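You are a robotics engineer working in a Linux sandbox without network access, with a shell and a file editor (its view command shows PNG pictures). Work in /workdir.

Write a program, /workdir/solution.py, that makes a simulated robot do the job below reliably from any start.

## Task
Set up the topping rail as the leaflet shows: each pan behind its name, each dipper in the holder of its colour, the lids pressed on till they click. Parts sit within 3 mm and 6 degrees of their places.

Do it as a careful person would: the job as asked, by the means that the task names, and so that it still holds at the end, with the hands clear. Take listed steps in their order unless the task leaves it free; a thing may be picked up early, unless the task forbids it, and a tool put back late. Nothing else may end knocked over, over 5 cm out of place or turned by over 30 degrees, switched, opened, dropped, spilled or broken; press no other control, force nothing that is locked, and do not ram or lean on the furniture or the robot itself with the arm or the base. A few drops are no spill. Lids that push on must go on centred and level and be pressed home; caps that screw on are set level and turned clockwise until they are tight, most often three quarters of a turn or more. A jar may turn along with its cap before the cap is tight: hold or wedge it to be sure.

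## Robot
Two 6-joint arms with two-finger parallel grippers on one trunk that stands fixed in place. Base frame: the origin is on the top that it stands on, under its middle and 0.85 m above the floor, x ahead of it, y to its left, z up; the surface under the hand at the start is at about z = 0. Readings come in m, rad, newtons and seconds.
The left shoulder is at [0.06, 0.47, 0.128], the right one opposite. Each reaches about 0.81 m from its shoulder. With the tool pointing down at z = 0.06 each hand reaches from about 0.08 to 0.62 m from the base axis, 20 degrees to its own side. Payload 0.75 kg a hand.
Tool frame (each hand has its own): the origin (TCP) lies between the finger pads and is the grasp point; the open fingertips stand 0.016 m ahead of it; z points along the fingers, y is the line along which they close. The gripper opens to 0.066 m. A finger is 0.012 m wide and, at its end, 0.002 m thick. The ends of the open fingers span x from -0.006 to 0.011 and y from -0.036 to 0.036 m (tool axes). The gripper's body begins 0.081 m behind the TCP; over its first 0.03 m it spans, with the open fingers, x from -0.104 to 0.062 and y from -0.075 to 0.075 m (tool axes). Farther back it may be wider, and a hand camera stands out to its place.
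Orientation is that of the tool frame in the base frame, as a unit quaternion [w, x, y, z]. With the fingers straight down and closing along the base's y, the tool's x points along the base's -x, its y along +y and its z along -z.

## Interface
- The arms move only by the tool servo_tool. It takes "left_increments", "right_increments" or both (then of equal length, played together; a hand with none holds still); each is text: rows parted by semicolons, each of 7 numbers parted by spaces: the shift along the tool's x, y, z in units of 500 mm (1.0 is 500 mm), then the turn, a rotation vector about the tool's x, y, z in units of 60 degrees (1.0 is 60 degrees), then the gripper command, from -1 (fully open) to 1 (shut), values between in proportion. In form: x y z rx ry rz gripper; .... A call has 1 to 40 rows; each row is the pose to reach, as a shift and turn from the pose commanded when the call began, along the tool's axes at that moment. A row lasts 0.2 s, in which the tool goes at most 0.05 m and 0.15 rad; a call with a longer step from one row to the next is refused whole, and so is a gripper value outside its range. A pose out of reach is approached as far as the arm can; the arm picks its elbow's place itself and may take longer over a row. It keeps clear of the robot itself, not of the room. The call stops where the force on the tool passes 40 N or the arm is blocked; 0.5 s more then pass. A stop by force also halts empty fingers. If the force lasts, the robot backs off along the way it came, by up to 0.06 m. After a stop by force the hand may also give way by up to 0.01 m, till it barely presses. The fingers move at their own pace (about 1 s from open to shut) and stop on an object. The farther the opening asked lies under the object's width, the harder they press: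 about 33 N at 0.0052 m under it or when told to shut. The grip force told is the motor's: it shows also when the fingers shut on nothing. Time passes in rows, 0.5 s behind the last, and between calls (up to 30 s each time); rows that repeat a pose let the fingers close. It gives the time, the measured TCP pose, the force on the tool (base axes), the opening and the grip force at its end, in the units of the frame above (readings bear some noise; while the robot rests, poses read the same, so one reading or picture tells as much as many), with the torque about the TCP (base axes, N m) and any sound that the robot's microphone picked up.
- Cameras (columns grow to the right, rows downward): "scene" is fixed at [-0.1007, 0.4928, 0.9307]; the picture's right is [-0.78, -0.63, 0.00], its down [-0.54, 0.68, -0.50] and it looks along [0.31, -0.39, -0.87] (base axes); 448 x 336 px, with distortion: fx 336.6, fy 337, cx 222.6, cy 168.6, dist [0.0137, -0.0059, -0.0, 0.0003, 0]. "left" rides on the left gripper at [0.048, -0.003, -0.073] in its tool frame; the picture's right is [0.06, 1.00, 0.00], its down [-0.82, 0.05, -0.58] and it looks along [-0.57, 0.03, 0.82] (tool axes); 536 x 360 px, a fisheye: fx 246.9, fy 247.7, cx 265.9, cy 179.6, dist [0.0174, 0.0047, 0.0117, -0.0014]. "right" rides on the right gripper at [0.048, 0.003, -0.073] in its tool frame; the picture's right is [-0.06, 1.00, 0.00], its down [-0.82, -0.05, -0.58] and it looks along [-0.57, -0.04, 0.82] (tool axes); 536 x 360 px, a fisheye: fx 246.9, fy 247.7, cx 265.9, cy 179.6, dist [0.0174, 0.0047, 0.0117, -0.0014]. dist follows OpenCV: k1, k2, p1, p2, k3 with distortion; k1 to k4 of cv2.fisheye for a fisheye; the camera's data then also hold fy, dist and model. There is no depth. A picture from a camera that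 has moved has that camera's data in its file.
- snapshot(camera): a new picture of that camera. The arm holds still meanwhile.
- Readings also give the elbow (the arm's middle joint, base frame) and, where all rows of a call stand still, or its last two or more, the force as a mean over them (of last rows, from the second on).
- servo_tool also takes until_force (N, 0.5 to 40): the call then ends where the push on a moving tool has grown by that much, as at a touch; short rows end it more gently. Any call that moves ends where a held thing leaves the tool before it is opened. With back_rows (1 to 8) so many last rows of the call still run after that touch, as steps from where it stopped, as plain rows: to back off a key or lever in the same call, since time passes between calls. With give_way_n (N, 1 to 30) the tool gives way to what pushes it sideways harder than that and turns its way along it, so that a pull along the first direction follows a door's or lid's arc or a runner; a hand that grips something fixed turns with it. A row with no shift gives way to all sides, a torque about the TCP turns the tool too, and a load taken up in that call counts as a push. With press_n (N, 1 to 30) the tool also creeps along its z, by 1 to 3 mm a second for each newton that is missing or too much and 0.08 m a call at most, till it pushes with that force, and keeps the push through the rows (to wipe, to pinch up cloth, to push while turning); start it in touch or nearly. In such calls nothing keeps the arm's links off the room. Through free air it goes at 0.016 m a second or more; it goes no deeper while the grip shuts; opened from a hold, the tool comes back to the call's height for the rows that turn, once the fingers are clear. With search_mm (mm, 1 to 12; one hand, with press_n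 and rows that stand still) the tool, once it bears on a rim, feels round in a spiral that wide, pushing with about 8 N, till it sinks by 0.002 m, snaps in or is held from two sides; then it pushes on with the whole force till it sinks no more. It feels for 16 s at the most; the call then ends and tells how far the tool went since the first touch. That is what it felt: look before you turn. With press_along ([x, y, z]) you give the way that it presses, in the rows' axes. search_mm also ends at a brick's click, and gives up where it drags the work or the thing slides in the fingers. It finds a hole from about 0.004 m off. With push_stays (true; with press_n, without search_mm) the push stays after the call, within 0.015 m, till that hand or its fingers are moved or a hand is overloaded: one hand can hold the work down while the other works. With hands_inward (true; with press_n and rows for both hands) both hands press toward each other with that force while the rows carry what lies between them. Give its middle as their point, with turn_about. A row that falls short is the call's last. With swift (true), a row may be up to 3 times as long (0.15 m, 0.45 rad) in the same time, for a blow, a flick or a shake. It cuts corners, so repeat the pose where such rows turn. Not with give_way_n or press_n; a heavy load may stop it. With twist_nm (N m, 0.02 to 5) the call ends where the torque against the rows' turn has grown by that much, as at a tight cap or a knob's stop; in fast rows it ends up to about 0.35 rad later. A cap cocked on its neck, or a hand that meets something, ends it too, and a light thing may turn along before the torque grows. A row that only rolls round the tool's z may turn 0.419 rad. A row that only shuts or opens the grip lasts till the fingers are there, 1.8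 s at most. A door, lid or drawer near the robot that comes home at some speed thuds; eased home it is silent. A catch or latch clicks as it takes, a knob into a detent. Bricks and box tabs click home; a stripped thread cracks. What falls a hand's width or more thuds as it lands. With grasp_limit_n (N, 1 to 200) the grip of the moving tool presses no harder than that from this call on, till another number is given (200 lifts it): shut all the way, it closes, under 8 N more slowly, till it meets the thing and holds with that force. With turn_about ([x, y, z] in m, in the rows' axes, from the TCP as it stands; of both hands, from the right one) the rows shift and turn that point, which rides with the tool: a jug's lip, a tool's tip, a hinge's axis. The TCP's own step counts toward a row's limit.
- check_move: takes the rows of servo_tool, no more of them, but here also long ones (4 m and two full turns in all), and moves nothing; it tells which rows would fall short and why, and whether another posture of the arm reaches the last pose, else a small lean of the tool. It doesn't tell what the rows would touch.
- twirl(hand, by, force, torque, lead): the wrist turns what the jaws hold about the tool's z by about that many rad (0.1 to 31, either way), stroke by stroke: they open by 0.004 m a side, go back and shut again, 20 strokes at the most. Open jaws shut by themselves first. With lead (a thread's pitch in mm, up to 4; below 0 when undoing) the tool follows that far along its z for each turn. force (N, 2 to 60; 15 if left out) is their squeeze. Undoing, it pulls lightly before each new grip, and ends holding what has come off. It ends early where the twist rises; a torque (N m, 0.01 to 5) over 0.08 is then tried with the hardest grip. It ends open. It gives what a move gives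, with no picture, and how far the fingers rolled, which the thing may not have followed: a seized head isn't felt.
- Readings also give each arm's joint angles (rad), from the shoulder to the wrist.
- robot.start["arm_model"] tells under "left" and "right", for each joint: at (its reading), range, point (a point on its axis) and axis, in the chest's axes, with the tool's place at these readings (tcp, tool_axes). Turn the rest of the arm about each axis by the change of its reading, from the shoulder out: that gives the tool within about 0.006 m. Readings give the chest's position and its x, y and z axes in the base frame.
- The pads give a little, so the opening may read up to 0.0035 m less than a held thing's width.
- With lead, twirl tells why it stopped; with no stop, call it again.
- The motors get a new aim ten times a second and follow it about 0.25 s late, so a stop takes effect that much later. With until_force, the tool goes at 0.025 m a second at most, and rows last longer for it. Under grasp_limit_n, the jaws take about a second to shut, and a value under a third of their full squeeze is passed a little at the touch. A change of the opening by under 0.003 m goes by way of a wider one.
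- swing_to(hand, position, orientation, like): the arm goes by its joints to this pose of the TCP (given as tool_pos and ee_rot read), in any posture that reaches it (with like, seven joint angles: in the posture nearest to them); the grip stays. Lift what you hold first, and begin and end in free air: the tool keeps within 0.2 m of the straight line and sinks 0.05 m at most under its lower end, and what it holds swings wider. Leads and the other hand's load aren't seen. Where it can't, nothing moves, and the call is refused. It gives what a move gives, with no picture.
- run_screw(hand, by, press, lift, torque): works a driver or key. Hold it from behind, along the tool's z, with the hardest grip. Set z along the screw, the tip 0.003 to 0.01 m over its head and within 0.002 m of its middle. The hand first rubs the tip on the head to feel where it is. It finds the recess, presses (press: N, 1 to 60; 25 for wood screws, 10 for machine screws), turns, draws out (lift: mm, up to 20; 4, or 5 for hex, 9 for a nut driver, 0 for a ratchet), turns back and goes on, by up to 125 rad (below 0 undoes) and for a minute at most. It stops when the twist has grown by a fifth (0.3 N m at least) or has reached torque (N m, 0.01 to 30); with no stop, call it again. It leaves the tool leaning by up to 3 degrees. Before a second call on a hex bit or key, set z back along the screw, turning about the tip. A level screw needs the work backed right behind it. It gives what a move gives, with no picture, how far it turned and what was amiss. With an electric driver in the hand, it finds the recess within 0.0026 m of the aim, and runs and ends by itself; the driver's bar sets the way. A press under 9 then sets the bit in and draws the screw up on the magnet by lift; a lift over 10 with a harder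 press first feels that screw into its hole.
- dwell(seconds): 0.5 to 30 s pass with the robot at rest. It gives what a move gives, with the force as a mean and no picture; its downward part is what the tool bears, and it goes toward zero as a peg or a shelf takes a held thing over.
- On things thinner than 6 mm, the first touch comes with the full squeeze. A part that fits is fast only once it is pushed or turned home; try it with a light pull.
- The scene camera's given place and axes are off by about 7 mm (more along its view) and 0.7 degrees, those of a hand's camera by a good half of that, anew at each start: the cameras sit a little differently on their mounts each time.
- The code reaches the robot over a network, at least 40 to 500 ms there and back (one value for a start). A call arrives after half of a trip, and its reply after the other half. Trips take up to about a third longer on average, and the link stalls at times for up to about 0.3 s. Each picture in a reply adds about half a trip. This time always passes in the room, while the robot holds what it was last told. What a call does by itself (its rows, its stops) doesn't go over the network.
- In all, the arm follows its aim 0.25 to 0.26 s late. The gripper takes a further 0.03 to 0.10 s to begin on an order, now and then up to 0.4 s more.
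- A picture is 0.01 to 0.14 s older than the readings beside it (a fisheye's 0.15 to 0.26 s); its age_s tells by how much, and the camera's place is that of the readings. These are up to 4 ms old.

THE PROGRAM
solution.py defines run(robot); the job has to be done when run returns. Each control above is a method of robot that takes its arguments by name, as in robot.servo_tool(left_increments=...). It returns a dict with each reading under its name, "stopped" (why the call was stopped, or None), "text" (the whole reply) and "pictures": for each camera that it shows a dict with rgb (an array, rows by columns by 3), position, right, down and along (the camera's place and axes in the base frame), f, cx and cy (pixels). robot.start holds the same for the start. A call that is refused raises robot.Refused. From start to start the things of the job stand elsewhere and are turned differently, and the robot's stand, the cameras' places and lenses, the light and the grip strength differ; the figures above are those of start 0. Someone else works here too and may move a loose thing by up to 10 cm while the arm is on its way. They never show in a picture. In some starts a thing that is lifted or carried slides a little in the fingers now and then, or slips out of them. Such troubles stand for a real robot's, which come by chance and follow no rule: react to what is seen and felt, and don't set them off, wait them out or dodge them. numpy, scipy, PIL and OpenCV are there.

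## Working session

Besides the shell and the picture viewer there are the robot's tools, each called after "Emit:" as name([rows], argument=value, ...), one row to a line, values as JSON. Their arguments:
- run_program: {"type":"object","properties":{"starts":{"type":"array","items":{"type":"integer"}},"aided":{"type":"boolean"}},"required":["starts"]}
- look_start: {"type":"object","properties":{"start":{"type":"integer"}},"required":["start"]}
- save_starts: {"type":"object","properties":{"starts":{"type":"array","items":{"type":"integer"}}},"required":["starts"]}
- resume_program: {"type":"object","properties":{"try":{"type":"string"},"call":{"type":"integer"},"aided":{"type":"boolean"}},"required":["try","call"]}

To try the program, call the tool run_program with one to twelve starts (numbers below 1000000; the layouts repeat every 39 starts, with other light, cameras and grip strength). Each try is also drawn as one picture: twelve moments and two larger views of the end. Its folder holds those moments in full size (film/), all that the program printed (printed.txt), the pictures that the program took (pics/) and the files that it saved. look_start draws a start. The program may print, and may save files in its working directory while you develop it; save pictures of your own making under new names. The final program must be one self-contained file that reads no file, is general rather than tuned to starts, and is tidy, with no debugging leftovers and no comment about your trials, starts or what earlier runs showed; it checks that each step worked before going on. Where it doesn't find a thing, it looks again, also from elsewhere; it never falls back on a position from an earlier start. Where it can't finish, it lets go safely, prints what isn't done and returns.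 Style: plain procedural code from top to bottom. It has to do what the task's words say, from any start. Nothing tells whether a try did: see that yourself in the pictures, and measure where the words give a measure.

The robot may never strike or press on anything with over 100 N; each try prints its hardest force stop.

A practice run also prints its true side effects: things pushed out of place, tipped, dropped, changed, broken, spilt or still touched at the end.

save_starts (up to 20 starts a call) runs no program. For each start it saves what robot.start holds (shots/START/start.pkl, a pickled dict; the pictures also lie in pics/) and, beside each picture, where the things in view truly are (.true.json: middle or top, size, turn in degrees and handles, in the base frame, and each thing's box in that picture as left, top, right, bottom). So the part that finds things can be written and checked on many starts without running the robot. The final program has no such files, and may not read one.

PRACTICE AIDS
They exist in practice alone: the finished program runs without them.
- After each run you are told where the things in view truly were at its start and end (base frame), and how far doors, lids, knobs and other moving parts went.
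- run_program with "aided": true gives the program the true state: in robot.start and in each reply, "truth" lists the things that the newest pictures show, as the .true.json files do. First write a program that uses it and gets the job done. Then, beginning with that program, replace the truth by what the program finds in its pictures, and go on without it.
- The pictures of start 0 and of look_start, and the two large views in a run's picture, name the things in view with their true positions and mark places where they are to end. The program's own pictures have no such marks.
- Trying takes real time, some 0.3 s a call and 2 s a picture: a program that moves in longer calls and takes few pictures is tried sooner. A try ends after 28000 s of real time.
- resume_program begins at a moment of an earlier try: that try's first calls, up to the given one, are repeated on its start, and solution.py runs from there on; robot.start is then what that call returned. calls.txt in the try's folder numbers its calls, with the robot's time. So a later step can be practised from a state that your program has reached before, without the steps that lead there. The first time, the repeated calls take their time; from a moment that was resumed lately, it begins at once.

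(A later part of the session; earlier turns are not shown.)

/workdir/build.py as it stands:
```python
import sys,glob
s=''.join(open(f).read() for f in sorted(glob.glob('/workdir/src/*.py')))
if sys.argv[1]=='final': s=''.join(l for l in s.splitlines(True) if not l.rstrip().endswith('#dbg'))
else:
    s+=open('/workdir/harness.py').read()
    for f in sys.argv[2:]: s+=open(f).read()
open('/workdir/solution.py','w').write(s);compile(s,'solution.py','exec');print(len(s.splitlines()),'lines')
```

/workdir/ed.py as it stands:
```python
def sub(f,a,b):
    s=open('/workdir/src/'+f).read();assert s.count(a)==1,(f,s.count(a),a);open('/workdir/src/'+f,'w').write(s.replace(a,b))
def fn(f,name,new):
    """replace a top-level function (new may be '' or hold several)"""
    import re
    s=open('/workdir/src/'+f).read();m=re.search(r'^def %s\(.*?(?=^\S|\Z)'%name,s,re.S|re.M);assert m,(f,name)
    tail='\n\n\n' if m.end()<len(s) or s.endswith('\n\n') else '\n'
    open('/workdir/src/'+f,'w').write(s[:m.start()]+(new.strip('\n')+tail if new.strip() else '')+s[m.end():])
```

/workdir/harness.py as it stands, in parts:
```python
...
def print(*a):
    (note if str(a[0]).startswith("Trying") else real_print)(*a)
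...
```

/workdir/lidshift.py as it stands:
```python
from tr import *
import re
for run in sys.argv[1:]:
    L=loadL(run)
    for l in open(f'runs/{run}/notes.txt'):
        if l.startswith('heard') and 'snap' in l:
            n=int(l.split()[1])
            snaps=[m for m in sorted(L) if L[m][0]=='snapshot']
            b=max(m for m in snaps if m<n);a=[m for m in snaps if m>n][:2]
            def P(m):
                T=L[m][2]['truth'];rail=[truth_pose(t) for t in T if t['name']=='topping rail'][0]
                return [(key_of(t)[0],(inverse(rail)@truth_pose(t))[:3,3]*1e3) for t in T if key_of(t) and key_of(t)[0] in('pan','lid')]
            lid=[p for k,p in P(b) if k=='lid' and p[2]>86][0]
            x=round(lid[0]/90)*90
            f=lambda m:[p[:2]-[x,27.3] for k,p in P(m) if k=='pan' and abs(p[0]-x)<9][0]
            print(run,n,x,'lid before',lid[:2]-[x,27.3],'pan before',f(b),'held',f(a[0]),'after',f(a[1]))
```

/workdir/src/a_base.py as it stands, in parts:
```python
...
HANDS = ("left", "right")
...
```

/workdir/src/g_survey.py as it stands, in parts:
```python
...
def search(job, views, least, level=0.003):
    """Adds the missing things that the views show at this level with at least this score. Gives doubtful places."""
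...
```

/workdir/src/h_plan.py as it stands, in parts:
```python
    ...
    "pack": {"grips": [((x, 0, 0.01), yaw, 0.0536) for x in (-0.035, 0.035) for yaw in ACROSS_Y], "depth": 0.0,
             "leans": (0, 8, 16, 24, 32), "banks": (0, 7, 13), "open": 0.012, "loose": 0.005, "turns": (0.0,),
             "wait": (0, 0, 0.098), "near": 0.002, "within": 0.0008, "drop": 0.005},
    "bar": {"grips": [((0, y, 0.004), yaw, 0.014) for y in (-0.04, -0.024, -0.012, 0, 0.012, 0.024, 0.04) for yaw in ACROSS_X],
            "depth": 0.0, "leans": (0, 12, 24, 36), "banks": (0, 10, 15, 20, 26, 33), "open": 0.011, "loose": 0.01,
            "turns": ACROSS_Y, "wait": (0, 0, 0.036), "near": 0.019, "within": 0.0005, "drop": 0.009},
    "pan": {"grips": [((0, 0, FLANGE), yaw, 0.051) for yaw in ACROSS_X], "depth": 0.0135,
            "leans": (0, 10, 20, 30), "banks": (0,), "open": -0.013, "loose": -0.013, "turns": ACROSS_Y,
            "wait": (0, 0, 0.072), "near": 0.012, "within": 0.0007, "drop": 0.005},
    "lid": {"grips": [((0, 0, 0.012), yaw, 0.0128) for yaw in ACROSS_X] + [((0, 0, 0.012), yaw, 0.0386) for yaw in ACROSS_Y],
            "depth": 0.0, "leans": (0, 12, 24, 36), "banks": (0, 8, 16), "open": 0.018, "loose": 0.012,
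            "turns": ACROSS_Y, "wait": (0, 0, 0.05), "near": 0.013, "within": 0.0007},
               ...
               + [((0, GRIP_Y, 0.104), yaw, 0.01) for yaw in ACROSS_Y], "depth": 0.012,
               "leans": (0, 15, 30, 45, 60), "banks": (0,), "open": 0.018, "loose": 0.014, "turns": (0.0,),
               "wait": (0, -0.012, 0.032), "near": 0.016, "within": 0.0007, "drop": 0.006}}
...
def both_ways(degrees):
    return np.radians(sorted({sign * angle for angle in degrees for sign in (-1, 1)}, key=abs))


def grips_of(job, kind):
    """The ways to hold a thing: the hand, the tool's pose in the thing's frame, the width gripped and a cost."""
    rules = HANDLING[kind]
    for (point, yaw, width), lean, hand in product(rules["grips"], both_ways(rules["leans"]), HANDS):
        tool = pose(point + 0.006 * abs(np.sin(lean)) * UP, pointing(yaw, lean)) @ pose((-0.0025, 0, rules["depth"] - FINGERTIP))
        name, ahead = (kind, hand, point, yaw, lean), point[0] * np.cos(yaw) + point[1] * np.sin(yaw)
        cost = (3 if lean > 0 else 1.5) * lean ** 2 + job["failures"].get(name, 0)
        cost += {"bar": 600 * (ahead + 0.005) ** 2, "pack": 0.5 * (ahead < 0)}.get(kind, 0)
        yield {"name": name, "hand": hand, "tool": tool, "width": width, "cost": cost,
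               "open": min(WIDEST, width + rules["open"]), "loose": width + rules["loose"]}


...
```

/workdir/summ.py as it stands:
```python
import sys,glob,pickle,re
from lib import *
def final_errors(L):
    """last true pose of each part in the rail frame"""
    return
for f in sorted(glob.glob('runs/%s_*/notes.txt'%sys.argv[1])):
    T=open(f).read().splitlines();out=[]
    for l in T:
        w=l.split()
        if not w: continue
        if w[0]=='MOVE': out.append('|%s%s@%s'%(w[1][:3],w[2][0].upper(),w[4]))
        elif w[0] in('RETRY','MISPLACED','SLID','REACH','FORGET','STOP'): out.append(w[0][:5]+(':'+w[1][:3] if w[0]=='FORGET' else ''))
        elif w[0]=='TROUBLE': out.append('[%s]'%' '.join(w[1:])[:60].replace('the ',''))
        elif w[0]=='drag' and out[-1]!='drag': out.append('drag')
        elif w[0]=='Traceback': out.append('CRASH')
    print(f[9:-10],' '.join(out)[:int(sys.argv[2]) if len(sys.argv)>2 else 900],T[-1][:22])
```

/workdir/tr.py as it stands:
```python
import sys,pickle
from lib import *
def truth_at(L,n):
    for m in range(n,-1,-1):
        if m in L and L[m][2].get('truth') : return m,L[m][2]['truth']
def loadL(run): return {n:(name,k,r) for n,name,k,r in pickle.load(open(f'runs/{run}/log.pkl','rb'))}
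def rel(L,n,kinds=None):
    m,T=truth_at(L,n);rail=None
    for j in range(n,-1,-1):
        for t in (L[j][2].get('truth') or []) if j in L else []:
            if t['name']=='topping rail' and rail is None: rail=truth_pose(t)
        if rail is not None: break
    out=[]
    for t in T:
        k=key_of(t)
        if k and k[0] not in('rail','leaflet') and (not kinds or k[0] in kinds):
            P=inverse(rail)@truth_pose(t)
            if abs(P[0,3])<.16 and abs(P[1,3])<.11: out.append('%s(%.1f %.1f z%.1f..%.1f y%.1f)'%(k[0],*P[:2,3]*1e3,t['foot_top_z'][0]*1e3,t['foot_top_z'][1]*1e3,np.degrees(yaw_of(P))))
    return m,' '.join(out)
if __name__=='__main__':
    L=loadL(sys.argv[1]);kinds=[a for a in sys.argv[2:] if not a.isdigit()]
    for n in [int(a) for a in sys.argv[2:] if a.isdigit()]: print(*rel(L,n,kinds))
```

```bash
cd /workdir; export OMP_NUM_THREADS=1 OPENBLAS_NUM_THREADS=1; cp -r src src_v4; python3 - <<'E'
from ed import *
sub('h_plan.py','"leans": (0, 8, 16, 24, 32)','"leans": range(-32, 33, 8)')
sub('h_plan.py','"depth": 0.0, "leans": (0, 12, 24, 36), "banks": (0, 10,','"depth": 0.0, "leans": range(-36, 37, 12), "banks": (0, 10,')
sub('h_plan.py','"leans": (0, 10, 20, 30)','"leans": range(-30, 31, 10)')
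sub('h_plan.py','"depth": 0.0, "leans": (0, 12, 24, 36), "banks": (0, 8','"depth": 0.0, "leans": range(-36, 37, 12), "banks": (0, 8')
sub('h_plan.py','"leans": (0, 15, 30, 45, 60)','"leans": (-20, -10, 0, 15, 30, 45, 60)')
sub('h_plan.py','product(rules["grips"], both_ways(rules["leans"]), HANDS)','product(rules["grips"], np.radians(rules["leans"]), HANDS)')
E
(python3 plantest.py 'range(0,20)' > p0.txt & python3 plantest.py 'range(20,39)' > p1.txt; wait); cat p0.txt p1.txt | sed 's/ | bar.*| dipper/ dipper/' | cut -c1-150
```

```text
0 pack: r16 l16b-13 dipper: r0 r10 r30 30s 0 []
1 pack: l8 l32 dipper: r20 r20 r45 22s 0 []
2 pack: l16 l32 dipper: r0 r20 l45 38s 0 []
3 pack: r8 l8 dipper: r0 r0 r10 24s 0 []
4 pack: l16 r8 dipper: r0 r10 r30 21s 0 []
5 pack: l16 l24 dipper: r0 r20 r0>(11,0) l0 21s 0 []
6 pack: r16b-7 l8 dipper: r0 r0 r20 20s 0 []
7 pack: l16 l0>(13,0) r16 dipper: r0 r0 r10 22s 0 []
8 pack: r16 r16b7 dipper: r0 r0 r0 20s 0 []
9 pack: r16 r8 dipper: r0 r0 r0 20s 0 []
10 pack: r24 l8 dipper: r0 r0 r10 19s 0 []
11 pack: l24 l8 dipper: r10 r30 r0>(11,0) l0 24s 0 []
12 pack: l8 l0>(13,0) r16 dipper: r0 r0 r10 24s 0 []
13 pack: l8 r8b-7 dipper: r0 r0 r10 21s 0 []
14 pack: r8 l32 dipper: r0 r0 r20 20s 0 []
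15 pack: l8 r8 dipper: r0 r10 r30 20s 0 []
16 pack: r8b7 r8b-7 dipper: r0 r0 r0 23s 0 []
17 pack: l16 r8 dipper: r0 r10 r30 21s 0 []
18 pack: l16 r8 dipper: r0 r10 r30 20s 0 []
19 pack: l8 r24b7 dipper: r20 r20 r45 26s 0 ['0.45']
20 pack: l16 r24b-7 dipper: r0 r10 r30 23s 0 []
21 pack: r8 l8 dipper: r0 r10 r30 20s 0 []
22 pack: r16 l8 dipper: r0 r0 r10 26s 0 []
23 pack: l16 r16b-7 dipper: r0 r10 r30 22s 0 []
24 pack: r24 l8 dipper: r0 r0 r10 20s 0 []
25 pack: r8 l8 dipper: r0 r0 r10 19s 0 []
26 pack: r8 l8 dipper: r0 r0 r10 20s 0 []
27 pack: l8 r8b-7 dipper: r0 r10 r20 18s 0 []
28 pack: l16b7 r24 dipper: r0 r0 r0 26s 0 ['0.30']
29 pack: l16 r8 dipper: r0 r20 r0>(11,0) l0 20s 0 []
30 pack: r24b-7 l8 dipper: r0 r20 l45 18s 0 []
31 pack: r8 l8 dipper: r0 r0 r20 15s 0 []
32 pack: l16 r16 dipper: r0 r0 r20 20s 0 []
33 pack: r8b-7 r8 dipper: r0 r0 r0 21s 0 []
34 pack: l16 r16b7 dipper: r0 r10 r30 19s 0 []
35 pack: l16 r16 dipper: r0 r10 r30 17s 0 []
36 pack: l16 r16 dipper: r0 r10 r30 26s 0 []
37 pack: r8 l16 dipper: r0 r0 r0 21s 0 []
38 pack: l16 r8b-7 dipper: r0 r10 r20 20s 0 []
```

```bash
cd /workdir; python3 build.py dev
```

```text
1903 lines
```

Emit:
run_program(starts=[79,80,83,46,90,94,98,108], aided=true)

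```text
start 79: the program ran to its end; ended at 1336 s after 620 calls; force stops 0; side effects: none; picture: runs/020_start79/film.png
truly, at the start (base frame, m): topping rail middle [0.326, 0.023, 0.043], turned 177.0 degrees; tapioca pan middle [0.388, 0.2, 0.033], turned -90.0 degrees; dipper middle [0.276, -0.254, 0.064], turned -88.0 degrees; mango jelly pan middle [0.239, 0.347, 0.033], turned -94.0 degrees; dipper middle [0.338, -0.252, 0.064], turned -88.0 degrees; red bean pan middle [0.394, 0.33, 0.033], turned -91.0 degrees; dipper middle [0.214, -0.257, 0.064], turned -88.0 degrees; ice pack middle [0.273, 0.21, 0.017], turned -92.0 degrees; support bar middle [0.29, -0.335, 0.013], turned 81.0 degrees; ice pack middle [0.115, 0.034, 0.011], turned 72.0 degrees; support bar middle [0.062, -0.278, 0.007], turned 54.0 degrees; pan lid middle [0.438, -0.299, 0.02], turned 74.0 degrees; pan lid middle [0.429, -0.423, 0.02], turned -88.0 degrees; pan lid middle [0.281, -0.431, 0.02], turned -167.0 degrees; topping rail leaflet middle [0.616, 0.038, 0.133], turned -93.0 degrees; left topping tray middle [0.311, 0.274, 0.005], turned -92.0 degrees
truly, at the end (base frame, m): topping rail middle [0.326, 0.023, 0.043], turned 177.0 degrees; tapioca pan middle [0.415, -0.009, 0.062], turned 178.0 degrees; dipper middle [0.418, 0.075, 0.08], turned 177.0 degrees; mango jelly pan middle [0.324, -0.006, 0.062], turned 178.0 degrees; dipper middle [0.329, 0.082, 0.08], turned 177.0 degrees; red bean pan middle [0.234, -0.002, 0.062], turned -2.0 degrees; dipper middle [0.239, 0.086, 0.08], turned 178.0 degrees; ice pack middle [0.26, -0.002, 0.017], turned 178.0 degrees; support bar middle [0.369, -0.007, 0.078], turned -2.0 degrees; ice pack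 middle [0.385, -0.009, 0.017], turned 175.0 degrees; support bar middle [0.279, -0.003, 0.078], turned 177.0 degrees; pan lid middle [0.415, -0.009, 0.096], turned -2.0 degrees; pan lid middle [0.324, -0.006, 0.096], turned -2.0 degrees; pan lid middle [0.234, -0.002, 0.096], turned -3.0 degrees; right topping tray middle [0.338, -0.355, 0.005], turned -88.0 degrees; water pitcher lid middle [0.566, 0.538, 0.288], turned -111.0 degrees
truly, parts that move: coffee scale tare key slides from 0 (shut) to 2 (open) mm: -0 at the start, -0 to -0 on the way, -0 at the end; pocket scale power key slides from 0 (shut) to 2 (open) mm: -0 at the start, -0 to -0 on the way, -0 at the end; pocket scale tare key slides from 0 (shut) to 2 (open) mm: -0 at the start, -0 to -0 on the way, -0 at the end; middle bench drawer slides from 0 (shut) to 340 (open) mm: 0 at the start, 0 to 0 on the way, 0 at the end
The rail is set up.

start 80: the program ran to its end; ended at 1539 s after 716 calls; force stops 0; side effects: none; picture: runs/020_start80/film.png
truly, at the start (base frame, m): topping rail middle [0.35, 0.044, 0.043], turned -90.0 degrees; tapioca pan middle [0.456, 0.28, 0.033], turned -25.0 degrees; dipper middle [0.265, -0.15, 0.064], turned -92.0 degrees; mango jelly pan middle [0.28, 0.415, 0.033], turned -89.0 degrees; dipper middle [0.327, -0.152, 0.064], turned -92.0 degrees; red bean pan middle [0.435, 0.414, 0.033], turned -86.0 degrees; dipper middle [0.203, -0.148, 0.064], turned -92.0 degrees; ice pack middle [0.057, 0.29, 0.011], turned 103.0 degrees; support bar middle [0.576, -0.356, 0.007], turned -45.0 degrees; ice pack middle [0.112, 0.138, 0.011], turned -140.0 degrees; support bar middle [0.23, -0.261, 0.013], turned 95.0 degrees; pan lid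 middle [0.409, -0.209, 0.02], turned -92.0 degrees; pan lid middle [0.404, -0.33, 0.02], turned -92.0 degrees; pan lid middle [0.246, -0.333, 0.02], turned -92.0 degrees; left topping tray middle [0.358, 0.35, 0.005], turned -87.0 degrees; right topping tray middle [0.319, -0.255, 0.005], turned -92.0 degrees
truly, at the end (base frame, m): topping rail middle [0.35, 0.044, 0.043], turned -90.0 degrees; tapioca pan middle [0.379, 0.133, 0.062], turned 89.0 degrees; dipper middle [0.292, 0.134, 0.08], turned -90.0 degrees; mango jelly pan middle [0.376, 0.043, 0.062], turned -90.0 degrees; dipper middle [0.291, 0.044, 0.08], turned -90.0 degrees; red bean pan middle [0.376, -0.047, 0.062], turned 90.0 degrees; dipper middle [0.291, -0.045, 0.08], turned -90.0 degrees; ice pack middle [0.377, 0.105, 0.017], turned -90.0 degrees; support bar middle [0.378, 0.089, 0.078], turned 90.0 degrees; ice pack middle [0.378, -0.021, 0.017], turned -91.0 degrees; support bar middle [0.377, -0.001, 0.078], turned -90.0 degrees; pan lid middle [0.379, 0.133, 0.096], turned 89.0 degrees; pan lid middle [0.376, 0.043, 0.096], turned 90.0 degrees; pan lid middle [0.376, -0.047, 0.096], turned 90.0 degrees; left topping tray middle [0.358, 0.35, 0.005], turned -87.0 degrees; right topping tray middle [0.319, -0.255, 0.005], turned -92.0 degrees
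truly, parts that move: middle bench drawer slides from 0 (shut) to 340 (open) mm: 0 at the start, 0 to 0 on the way, 0 at the end; coffee scale power key slides from 0 (shut) to 2 (open) mm: -0 at the start, -0 to -0 on the way, -0 at the end; coffee scale tare key slides from 0 (shut) to 2 (open) mm: -0 at the start, -0 to -0 on the way, -0 at the end; pocket scale power key slides from 0 (shut) to 2 (open) mm: -0 at the start, -0 to -0 on the way, -0 at the end; pocket scale tare key slides from 0 (shut) to 2 (open) mm: -0 at the start, -0 to -0 on the way, -0 at the end
The rail is set up.

start 83: the program ran to its end; ended at 1362 s after 662 calls; force stops 0; side effects: none; picture: runs/020_start83/film.png
truly, at the start (base frame, m): topping rail middle [0.346, 0.043, 0.043], turned -96.0 degrees; tapioca pan middle [0.382, 0.295, 0.033], turned -96.0 degrees; dipper middle [0.287, -0.162, 0.064], turned -90.0 degrees; mango jelly pan middle [0.248, 0.455, 0.033], turned -100.0 degrees; dipper middle [0.349, -0.162, 0.064], turned -90.0 degrees; red bean pan middle [0.4, 0.424, 0.033], turned -97.0 degrees; dipper middle [0.225, -0.162, 0.064], turned -90.0 degrees; ice pack middle [0.109, 0.125, 0.011], turned -163.0 degrees; support bar middle [0.168, -0.031, 0.007], turned -140.0 degrees; ice pack middle [0.191, 0.326, 0.017], turned -98.0 degrees; support bar middle [0.242, -0.446, 0.007], turned 86.0 degrees; pan lid middle [0.433, -0.215, 0.02], turned -90.0 degrees; pan lid middle [0.433, -0.337, 0.02], turned -90.0 degrees; pan lid middle [0.275, -0.345, 0.02], turned -90.0 degrees; left topping tray middle [0.312, 0.375, 0.005], turned -98.0 degrees; right topping tray middle [0.345, -0.265, 0.005], turned -90.0 degrees
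truly, at the end (base frame, m): topping rail middle [0.346, 0.043, 0.043], turned -96.0 degrees; tapioca pan middle [0.384, 0.13, 0.062], turned 84.0 degrees; dipper middle [0.297, 0.137, 0.08], turned -95.0 degrees; mango jelly pan middle [0.374, 0.04, 0.062], turned 84.0 degrees; dipper middle [0.288, 0.049, 0.08], turned -96.0 degrees; red bean pan middle [0.365, -0.051, 0.062], turned 84.0 degrees; dipper middle [0.278, -0.042, 0.08], turned -95.0 degrees; ice pack middle [0.367, -0.026, 0.017], turned -96.0 degrees; support bar middle [0.378, 0.085, 0.078], turned 84.0 degrees; support bar middle [0.369, -0.005, 0.078], turned -96.0 degrees; pan lid middle [0.384, 0.13, 0.096], turned 83.0 degrees; pan lid middle [0.365, -0.051, 0.096], turned -96.0 degrees; pan lid middle [0.374, 0.04, 0.096], turned -96.0 degrees; left topping tray middle [0.312, 0.375, 0.005], turned -98.0 degrees; right topping tray middle [0.345, -0.265, 0.005], turned -90.0 degrees; water pitcher lid middle [0.616, 0.588, 0.288], turned -111.0 degrees
truly, parts that move: middle bench drawer slides from 0 (shut) to 340 (open) mm: 0 at the start, 0 to 0 on the way, 0 at the end; coffee scale power key slides from 0 (shut) to 2 (open) mm: -0 at the start, -0 to -0 on the way, -0 at the end; coffee scale tare key slides from 0 (shut) to 2 (open) mm: -0 at the start, -0 to -0 on the way, -0 at the end; right bench drawer slides from 0 (shut) to 340 (open) mm: 0 at the start, 0 to 0 on the way, 0 at the end
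The rail is set up.

start 46: the program ran to its end; ended at 1269 s after 598 calls; force stops 0; side effects: none; picture: runs/020_start46/film.png
truly, at the start (base frame, m): topping rail middle [0.3, -0.057, 0.043], turned -89.0 degrees; tapioca pan middle [0.447, 0.198, 0.033], turned -81.0 degrees; dipper middle [0.268, -0.257, 0.064], turned -89.0 degrees; mango jelly pan middle [0.276, 0.318, 0.033], turned -85.0 degrees; dipper middle [0.33, -0.256, 0.064], turned -89.0 degrees; red bean pan middle [0.431, 0.327, 0.033], turned -82.0 degrees; dipper middle [0.206, -0.258, 0.064], turned -89.0 degrees; ice pack middle [0.333, 0.189, 0.017], turned -83.0 degrees; support bar middle [0.474, -0.618, 0.007], turned 113.0 degrees; ice pack middle [0.255, 0.179, 0.017], turned -83.0 degrees; support bar middle [0.098, -0.125, 0.007], turned 123.0 degrees; pan lid middle [0.415, -0.307, 0.02], turned -89.0 degrees; pan lid middle [0.429, -0.439, 0.02], turned 101.0 degrees; pan lid middle [0.275, -0.422, 0.02], turned 137.0 degrees; left topping tray middle [0.359, 0.258, 0.005], turned -83.0 degrees; right topping tray middle [0.328, -0.359, 0.005], turned -89.0 degrees
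truly, at the end (base frame, m): topping rail middle [0.3, -0.057, 0.043], turned -89.0 degrees; tapioca pan middle [0.326, 0.032, 0.062], turned -90.0 degrees; dipper middle [0.24, 0.032, 0.08], turned -90.0 degrees; mango jelly pan middle [0.329, -0.058, 0.062], turned -89.0 degrees; dipper middle [0.242, -0.058, 0.08], turned -90.0 degrees; red bean pan middle [0.329, -0.148, 0.062], turned 90.0 degrees; dipper middle [0.243, -0.147, 0.08], turned -89.0 degrees; support bar middle [0.328, -0.102, 0.078], turned -89.0 degrees; ice pack middle [0.326, 0.005, 0.017], turned -89.0 degrees; support bar middle [0.327, -0.012, 0.078], turned -89.0 degrees; pan lid middle [0.329, -0.058, 0.096], turned 91.0 degrees; pan lid middle [0.326, 0.032, 0.096], turned -90.0 degrees; pan lid middle [0.329, -0.148, 0.096], turned -90.0 degrees; right topping tray middle [0.328, -0.359, 0.005], turned -89.0 degrees; left topping tray middle [0.359, 0.258, 0.005], turned -83.0 degrees; water pitcher lid middle [0.616, 0.488, 0.288], turned -111.0 degrees
truly, parts that move: middle bench drawer slides from 0 (shut) to 340 (open) mm: 0 at the start, 0 to 0 on the way, 0 at the end; coffee scale tare key slides from 0 (shut) to 2 (open) mm: -0 at the start, -0 to -0 on the way, -0 at the end
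The rail is set up.

start 90: the program ran to its end; ended at 1434 s after 689 calls; force stops 0; side effects: none; picture: runs/020_start90/film.png
truly, at the start (base frame, m): topping rail middle [0.335, -0.061, 0.043], turned -95.0 degrees; tapioca pan middle [0.377, 0.193, 0.033], turned -112.0 degrees; dipper middle [0.292, -0.295, 0.064], turned -90.0 degrees; mango jelly pan middle [0.292, 0.385, 0.033], turned -116.0 degrees; dipper middle [0.354, -0.296, 0.064], turned -90.0 degrees; red bean pan middle [0.43, 0.312, 0.033], turned -113.0 degrees; dipper middle [0.23, -0.295, 0.064], turned -90.0 degrees; ice pack middle [0.274, 0.245, 0.017], turned -114.0 degrees; support bar middle [0.132, -0.215, 0.007], turned -149.0 degrees; ice pack middle [0.202, 0.277, 0.017], turned -114.0 degrees; support bar middle [0.454, -0.558, 0.007], turned 74.0 degrees; pan lid middle [0.437, -0.349, 0.02], turned -90.0 degrees; pan lid middle [0.437, -0.471, 0.02], turned -90.0 degrees; pan lid middle [0.279, -0.478, 0.02], turned -90.0 degrees; left topping tray middle [0.332, 0.29, 0.005], turned -114.0 degrees; right topping tray middle [0.349, -0.399, 0.005], turned -90.0 degrees
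truly, at the end (base frame, m): topping rail middle [0.335, -0.061, 0.043], turned -95.0 degrees; tapioca pan middle [0.37, 0.027, 0.062], turned -95.0 degrees; dipper middle [0.286, 0.034, 0.08], turned -94.0 degrees; mango jelly pan middle [0.363, -0.063, 0.062], turned 86.0 degrees; dipper middle [0.278, -0.057, 0.08], turned -94.0 degrees; red bean pan middle [0.356, -0.154, 0.062], turned 85.0 degrees; dipper middle [0.27, -0.147, 0.08], turned -94.0 degrees; ice pack middle [0.358, -0.128, 0.017], turned -94.0 degrees; support bar middle [0.359, -0.108, 0.078], turned 85.0 degrees; ice pack middle [0.369, -0.004, 0.017], turned -93.0 degrees; support bar middle [0.366, -0.018, 0.078], turned 85.0 degrees; pan lid middle [0.37, 0.027, 0.096], turned -94.0 degrees; pan lid middle [0.356, -0.154, 0.096], turned 85.0 degrees; pan lid middle [0.363, -0.063, 0.096], turned 86.0 degrees; right topping tray middle [0.349, -0.399, 0.005], turned -90.0 degrees; left topping tray middle [0.332, 0.29, 0.005], turned -114.0 degrees
truly, parts that move: middle bench drawer slides from 0 (shut) to 340 (open) mm: 0 at the start, 0 to 0 on the way, 0 at the end; coffee scale tare key slides from 0 (shut) to 2 (open) mm: -0 at the start, -0 to -0 on the way, -0 at the end; pocket scale tare key slides from 0 (shut) to 2 (open) mm: -0 at the start, -0 to -0 on the way, -0 at the end; pocket scale power key slides from 0 (shut) to 2 (open) mm: -0 at the start, -0 to -0 on the way, -0 at the end; coffee scale power key slides from 0 (shut) to 2 (open) mm: -0 at the start, -0 to -0 on the way, -0 at the end
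The rail is set up.

start 94: the program ran to its end; ended at 1503 s after 589 calls; force stops 0; side effects: none; picture: runs/020_start94/film.png
truly, at the start (base frame, m): topping rail middle [0.29, -0.118, 0.043], turned -92.0 degrees; tapioca pan middle [0.351, 0.134, 0.033], turned -85.0 degrees; dipper middle [0.265, -0.35, 0.064], turned -91.0 degrees; mango jelly pan middle [0.189, 0.266, 0.033], turned -89.0 degrees; dipper middle [0.327, -0.35, 0.064], turned -91.0 degrees; red bean pan middle [0.345, 0.264, 0.033], turned -86.0 degrees; dipper middle [0.203, -0.349, 0.064], turned -91.0 degrees; ice pack middle [0.177, 0.124, 0.017], turned -55.0 degrees; support bar middle [0.094, -0.272, 0.007], turned 135.0 degrees; ice pack middle [0.093, -0.052, 0.011], turned 90.0 degrees; support bar middle [0.438, -0.235, 0.007], turned 35.0 degrees; pan lid middle [0.41, -0.404, 0.02], turned -91.0 degrees; pan lid middle [0.409, -0.526, 0.02], turned -91.0 degrees; pan lid middle [0.261, -0.515, 0.02], turned -79.0 degrees; water pitcher lid middle [0.566, 0.438, 0.288], turned -111.0 degrees; water pitcher middle [0.549, 0.444, 0.15], turned -111.0 degrees
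truly, at the end (base frame, m): topping rail middle [0.29, -0.118, 0.043], turned -92.0 degrees; tapioca pan middle [0.321, -0.029, 0.062], turned -92.0 degrees; dipper middle [0.235, -0.026, 0.08], turned -92.0 degrees; mango jelly pan middle [0.318, -0.119, 0.062], turned 88.0 degrees; dipper middle [0.233, -0.117, 0.08], turned -92.0 degrees; red bean pan middle [0.315, -0.21, 0.062], turned 88.0 degrees; dipper middle [0.229, -0.207, 0.08], turned -91.0 degrees; support bar middle [0.32, -0.074, 0.078], turned -92.0 degrees; support bar middle [0.316, -0.165, 0.078], turned -92.0 degrees; pan lid middle [0.315, -0.21, 0.096], turned 89.0 degrees; pan lid middle [0.321, -0.029, 0.096], turned -92.0 degrees; pan lid middle [0.318, -0.119, 0.096], turned 89.0 degrees; right topping tray middle [0.322, -0.453, 0.005], turned -91.0 degrees; water pitcher lid middle [0.566, 0.438, 0.288], turned -111.0 degrees; water pitcher middle [0.549, 0.444, 0.15], turned -111.0 degrees; left topping tray middle [0.268, 0.2, 0.005], turned -87.0 degrees
truly, parts that move: pocket scale tare key slides from 0 (shut) to 2 (open) mm: -0 at the start, -0 to -0 on the way, -0 at the end; pocket scale power key slides from 0 (shut) to 2 (open) mm: -0 at the start, -0 to -0 on the way, -0 at the end; coffee scale tare key slides from 0 (shut) to 2 (open) mm: -0 at the start, -0 to -0 on the way, -0 at the end; middle bench drawer slides from 0 (shut) to 340 (open) mm: 0 at the start, 0 to 0 on the way, 0 at the end
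The rail is set up.

start 98: the program ran to its end; ended at 1274 s after 616 calls; force stops 0; side effects: none; picture: runs/020_start98/film.png
truly, at the start (base frame, m): topping rail middle [0.34, 0.04, 0.043], turned -90.0 degrees; tapioca pan middle [0.398, 0.295, 0.033], turned -111.0 degrees; dipper middle [0.251, -0.227, 0.064], turned -75.0 degrees; mango jelly pan middle [0.262, 0.454, 0.033], turned -103.0 degrees; dipper middle [0.311, -0.211, 0.064], turned -75.0 degrees; red bean pan middle [0.413, 0.416, 0.033], turned -100.0 degrees; dipper middle [0.183, -0.233, 0.064], turned -18.0 degrees; ice pack middle [0.523, -0.005, 0.011], turned -87.0 degrees; support bar middle [0.118, -0.064, 0.007], turned -83.0 degrees; ice pack middle [0.118, 0.15, 0.011], turned -168.0 degrees; support bar middle [0.25, -0.307, 0.013], turned 149.0 degrees; pan lid middle [0.406, -0.241, 0.02], turned -75.0 degrees; pan lid middle [0.437, -0.359, 0.02], turned -75.0 degrees; pan lid middle [0.287, -0.407, 0.02], turned -75.0 degrees; right topping tray middle [0.334, -0.312, 0.005], turned -75.0 degrees; left topping tray middle [0.323, 0.372, 0.005], turned -101.0 degrees
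truly, at the end (base frame, m): topping rail middle [0.34, 0.04, 0.043], turned -90.0 degrees; tapioca pan middle [0.367, 0.13, 0.062], turned 90.0 degrees; dipper middle [0.282, 0.131, 0.08], turned -91.0 degrees; mango jelly pan middle [0.368, 0.04, 0.062], turned 90.0 degrees; dipper middle [0.283, 0.041, 0.08], turned -91.0 degrees; red bean pan middle [0.367, -0.051, 0.062], turned -90.0 degrees; dipper middle [0.282, -0.05, 0.08], turned -91.0 degrees; ice pack middle [0.368, -0.023, 0.017], turned -88.0 degrees; support bar middle [0.368, 0.085, 0.078], turned 90.0 degrees; ice pack middle [0.369, 0.1, 0.017], turned -90.0 degrees; support bar middle [0.368, -0.006, 0.078], turned 90.0 degrees; pan lid middle [0.368, 0.04, 0.096], turned -91.0 degrees; pan lid middle [0.367, 0.13, 0.096], turned 89.0 degrees; pan lid middle [0.367, -0.051, 0.096], turned 90.0 degrees; left topping tray middle [0.323, 0.372, 0.005], turned -101.0 degrees; right topping tray middle [0.334, -0.312, 0.005], turned -75.0 degrees
truly, parts that move: coffee scale tare key slides from 0 (shut) to 2 (open) mm: -0 at the start, -0 to -0 on the way, -0 at the end; middle bench drawer slides from 0 (shut) to 340 (open) mm: 0 at the start, 0 to 0 on the way, 0 at the end; coffee scale power key slides from 0 (shut) to 2 (open) mm: -0 at the start, -0 to -0 on the way, -0 at the end; right bench drawer slides from 0 (shut) to 340 (open) mm: 0 at the start, 0 to 0 on the way, 0 at the end; pocket scale power key slides from 0 (shut) to 2 (open) mm: -0 at the start, -0 to -0 on the way, -0 at the end
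The rail is set up.

start 108: the program ran to its end; ended at 1331 s after 597 calls; force stops 0; side effects: none; picture: runs/020_start108/film.png
truly, at the start (base frame, m): topping rail middle [0.344, 0.05, 0.043], turned -87.0 degrees; tapioca pan middle [0.438, 0.286, 0.033], turned -92.0 degrees; dipper middle [0.254, -0.179, 0.064], turned -92.0 degrees; mango jelly pan middle [0.294, 0.438, 0.033], turned -96.0 degrees; dipper middle [0.316, -0.181, 0.064], turned -92.0 degrees; red bean pan middle [0.448, 0.416, 0.033], turned -93.0 degrees; dipper middle [0.192, -0.177, 0.064], turned -92.0 degrees; ice pack middle [0.499, 0.135, 0.011], turned -101.0 degrees; support bar middle [0.203, -0.065, 0.007], turned 20.0 degrees; ice pack middle [0.073, 0.102, 0.011], turned -1.0 degrees; support bar middle [0.239, -0.279, 0.013], turned -92.0 degrees; pan lid middle [0.398, -0.237, 0.02], turned -92.0 degrees; pan lid middle [0.394, -0.359, 0.02], turned -92.0 degrees; pan lid middle [0.236, -0.362, 0.02], turned -92.0 degrees; left topping tray middle [0.363, 0.362, 0.005], turned -94.0 degrees; right topping tray middle [0.309, -0.284, 0.005], turned -92.0 degrees
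truly, at the end (base frame, m): topping rail middle [0.344, 0.05, 0.043], turned -87.0 degrees; tapioca pan middle [0.368, 0.141, 0.062], turned 93.0 degrees; dipper middle [0.281, 0.135, 0.08], turned -87.0 degrees; mango jelly pan middle [0.37, 0.049, 0.062], turned 93.0 degrees; dipper middle [0.286, 0.047, 0.08], turned -87.0 degrees; red bean pan middle [0.375, -0.04, 0.062], turned -87.0 degrees; dipper middle [0.289, -0.043, 0.08], turned -88.0 degrees; ice pack middle [0.369, 0.112, 0.017], turned -86.0 degrees; support bar middle [0.37, 0.096, 0.078], turned -87.0 degrees; ice pack middle [0.373, -0.013, 0.017], turned -87.0 degrees; support bar middle [0.374, 0.005, 0.078], turned 93.0 degrees; pan lid middle [0.368, 0.141, 0.096], turned 92.0 degrees; pan lid middle [0.37, 0.049, 0.096], turned 92.0 degrees; pan lid middle [0.375, -0.04, 0.096], turned 93.0 degrees; left topping tray middle [0.363, 0.362, 0.005], turned -94.0 degrees; right topping tray middle [0.309, -0.284, 0.005], turned -92.0 degrees
truly, parts that move: middle bench drawer slides from 0 (shut) to 340 (open) mm: 0 at the start, 0 to 0 on the way, 0 at the end; coffee scale tare key slides from 0 (shut) to 2 (open) mm: -0 at the start, -0 to -0 on the way, -0 at the end; coffee scale power key slides from 0 (shut) to 2 (open) mm: -0 at the start, -0 to -0 on the way, -0 at the end; pocket scale tare key slides from 0 (shut) to 2 (open) mm: -0 at the start, -0 to -0 on the way, -0 at the end
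The rail is set up.
```

```bash
cd /workdir; export OMP_NUM_THREADS=1 OPENBLAS_NUM_THREADS=1; python3 summ.py 020 700 | sed 's/calls.*//'; cat > fin.py <<'E'
"""final errors: own last measurement of each part (and truth where aided)"""
import sys,glob,re,numpy as np
for run in sorted(glob.glob('runs/%s_*'%sys.argv[1])):
    last={}
    for l in open(run+'/notes.txt'):
        if l.startswith('RESULT'):
            w=l.split();v=np.array(re.search(r'\[(.*?)\]',l).group(1).split(),float)
            if last.get(w[1],(0,))[0]!=w[2]: last[w[1]]=(w[2],[])
            last[w[1]][1].append(v)
    print(run[5:],' | '.join(k+' '+' '.join('%.1f/%.0f'%(np.hypot(*v[:2]),abs(v[5])*.0573) for v in vs) for k,(_,vs) in last.items()))
E
python3 fin.py 020; python3 fin.py 019
```

```text
start108 |pacL@112 |pacR@145 |barL@181 |barR@214 |panL@253 |panL@285 |panL@317 |panR@339 |lidR@374 |lidR@409 |lidR@447 |lidL@468 |dipR@503 |dipR@533 |dipR@563 
start46 |pacL@84 |pacL@120 |pacR@141 |barR@174 SLID |barR@218 |panL@256 |panL@287 |panL@321 |panR@344 |lidR@378 |lidR@410 |lidR@452 |dipR@489 |dipR@519 SLID |dipR@555 SLID SLID 
start79 |pacL@86 |pacL@118 FORGE:pac [121 pack isn't where it was] |pacR@136 |barR@173 |barR@204 |panL@240 |panL@270 |panL@304 |lidR@339 |lidR@372 RETRY |lidR@424 SLID SLID |dipR@469 SLID SLID SLID RETRY RETRY SLID RETRY RETRY |dipR@549 SLID |dipR@586 
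start80 |pacL@160 |pacL@193 |barR@230 |barR@266 |barL@291 |panL@329 |panL@363 |panL@403 |panR@427 |lidR@460 |lidR@497 |lidR@530 |lidL@551 |dipR@585 |dipR@619 |dipR@655 |dipL@678 
start83 |pacL@104 |pacL@134 |barL@166 |barR@207 |panL@248 |panL@280 |panL@317 |lidR@356 |lidR@393 RETRY |lidR@448 |lidL@472 |dipR@512 |dipR@543 |dipR@575 |dipL@597 MISPL |dipL@630 
start90 |pacL@101 MISPL drag |pacL@156 |pacR@180 |barR@210 |barR@239 |panL@278 |panL@309 |panR@332 |panL@365 |panR@387 MISPL |panL@420 SLID MISPL |panR@452 |lidR@482 |lidR@516 |lidR@552 |dipR@593 |dipR@623 |dipR@656 
start94 |pacR@88 |pacR@119 SLID |barR@158 |barR@193 |panL@228 |panL@265 |panR@289 |panL@323 |panR@347 |lidR@378 |lidR@415 SLID |lidR@453 |dipR@489 SLID |dipR@525 |dipR@558 
start98 |pacL@84 |pacR@119 |barL@154 |barR@188 |panL@228 |panL@258 |panL@289 |panR@312 |lidR@344 |lidR@379 |lidR@416 |lidL@439 |dipR@477 |dipR@508 |dipR@541 FORGE:dip |dipR@585 
020_start108 pack 1.6/1 1.7/1 | bar 1.1/0 1.0/0 | pan 1.1/0 0.6/0 0.2/0 | lid 2.4/2 1.9/0 1.5/0 | dipper 1.7/2 0.4/1 1.0/1
020_start46 pack 1.2/0 0.7/0 | bar 0.8/0 1.2/0 | pan 0.6/0 1.8/0 1.3/0 | lid 2.1/0 1.7/0 1.0/0 | dipper 0.5/0 0.4/1 1.3/2
020_start79 pack 0.3/0 2.1/2 | bar 0.9/0 1.5/0 | pan 1.3/1 0.7/0 1.2/0 | lid 1.6/0 1.3/1 1.4/0 | dipper 1.6/2 1.2/1 1.6/1
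020_start80 pack 0.4/0 1.3/0 | bar 1.5/0 1.1/0 | pan 0.7/1 0.7/0 0.5/0 | lid 3.9/1 1.8/0 1.6/0 | dipper 0.4/1 0.5/2 0.4/0
020_start83 pack 1.0/1 1.2/0 | bar 1.6/0 1.1/0 | pan 1.3/1 0.4/0 0.4/0 | lid 1.0/0 1.1/0 1.4/1 | dipper 0.5/0 1.6/2 0.9/2
020_start90 pack 1.0/1 0.8/1 | bar 1.2/0 1.1/0 | pan 1.4/0 0.7/0 0.9/0 | lid 0.5/0 1.5/0 0.7/0 | dipper 2.0/1 1.0/3 0.4/2
020_start94 pack 0.7/1 0.3/0 | bar 1.5/0 0.3/0 | pan 0.6/0 0.6/0 1.4/0 | lid 0.6/0 0.5/1 1.3/0 | dipper 0.6/1 0.6/2 0.4/1
020_start98 pack 1.9/2 0.9/0 | bar 1.2/1 1.2/0 | pan 1.0/0 0.4/1 0.9/0 | lid 0.4/1 1.7/0 1.1/1 | dipper 1.2/0 1.1/0 1.3/2
019_start39 pack 1.3/1 1.2/0 | bar 1.1/0 1.4/0 | pan 0.5/1 1.7/0 1.6/0 | lid 2.1/1 1.3/0 0.4/1 | dipper 0.6/1 2.1/2 1.4/0
019_start42 pack 1.5/1 1.1/1 | bar 0.5/0 1.0/0 | pan 1.3/0 1.0/0 1.0/0 | lid 1.6/1 1.5/1 1.2/0 | dipper 0.1/1 0.2/2 0.4/2
019_start50 pack 1.2/0 0.8/0 | bar 1.3/0 0.9/0 | pan 1.3/0 1.8/0 1.7/0 | lid 1.7/1 0.8/0 1.2/0 | dipper 1.7/1 0.8/2 0.8/3
019_start53 pack 0.8/0 0.7/0 | bar 1.1/0 1.4/0 | pan 1.4/0 0.2/0 1.2/0 | lid 1.3/0 2.0/1 1.4/1 | dipper 0.6/2 1.1/3 0.6/0
019_start58 pack 0.9/0 0.9/1 | bar 1.4/0 0.9/0 | pan 1.9/0 1.6/0 1.1/0 | lid 1.9/0 1.4/0 1.8/0 | dipper 0.5/0 2.2/1 1.9/1
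019_start67 pack 1.6/0 0.9/1 | bar 0.9/0 1.1/1 | pan 1.1/0 0.2/0 1.7/0 | lid 0.9/1 0.2/0 1.8/0 | dipper 1.0/2 1.9/2 0.8/1
```

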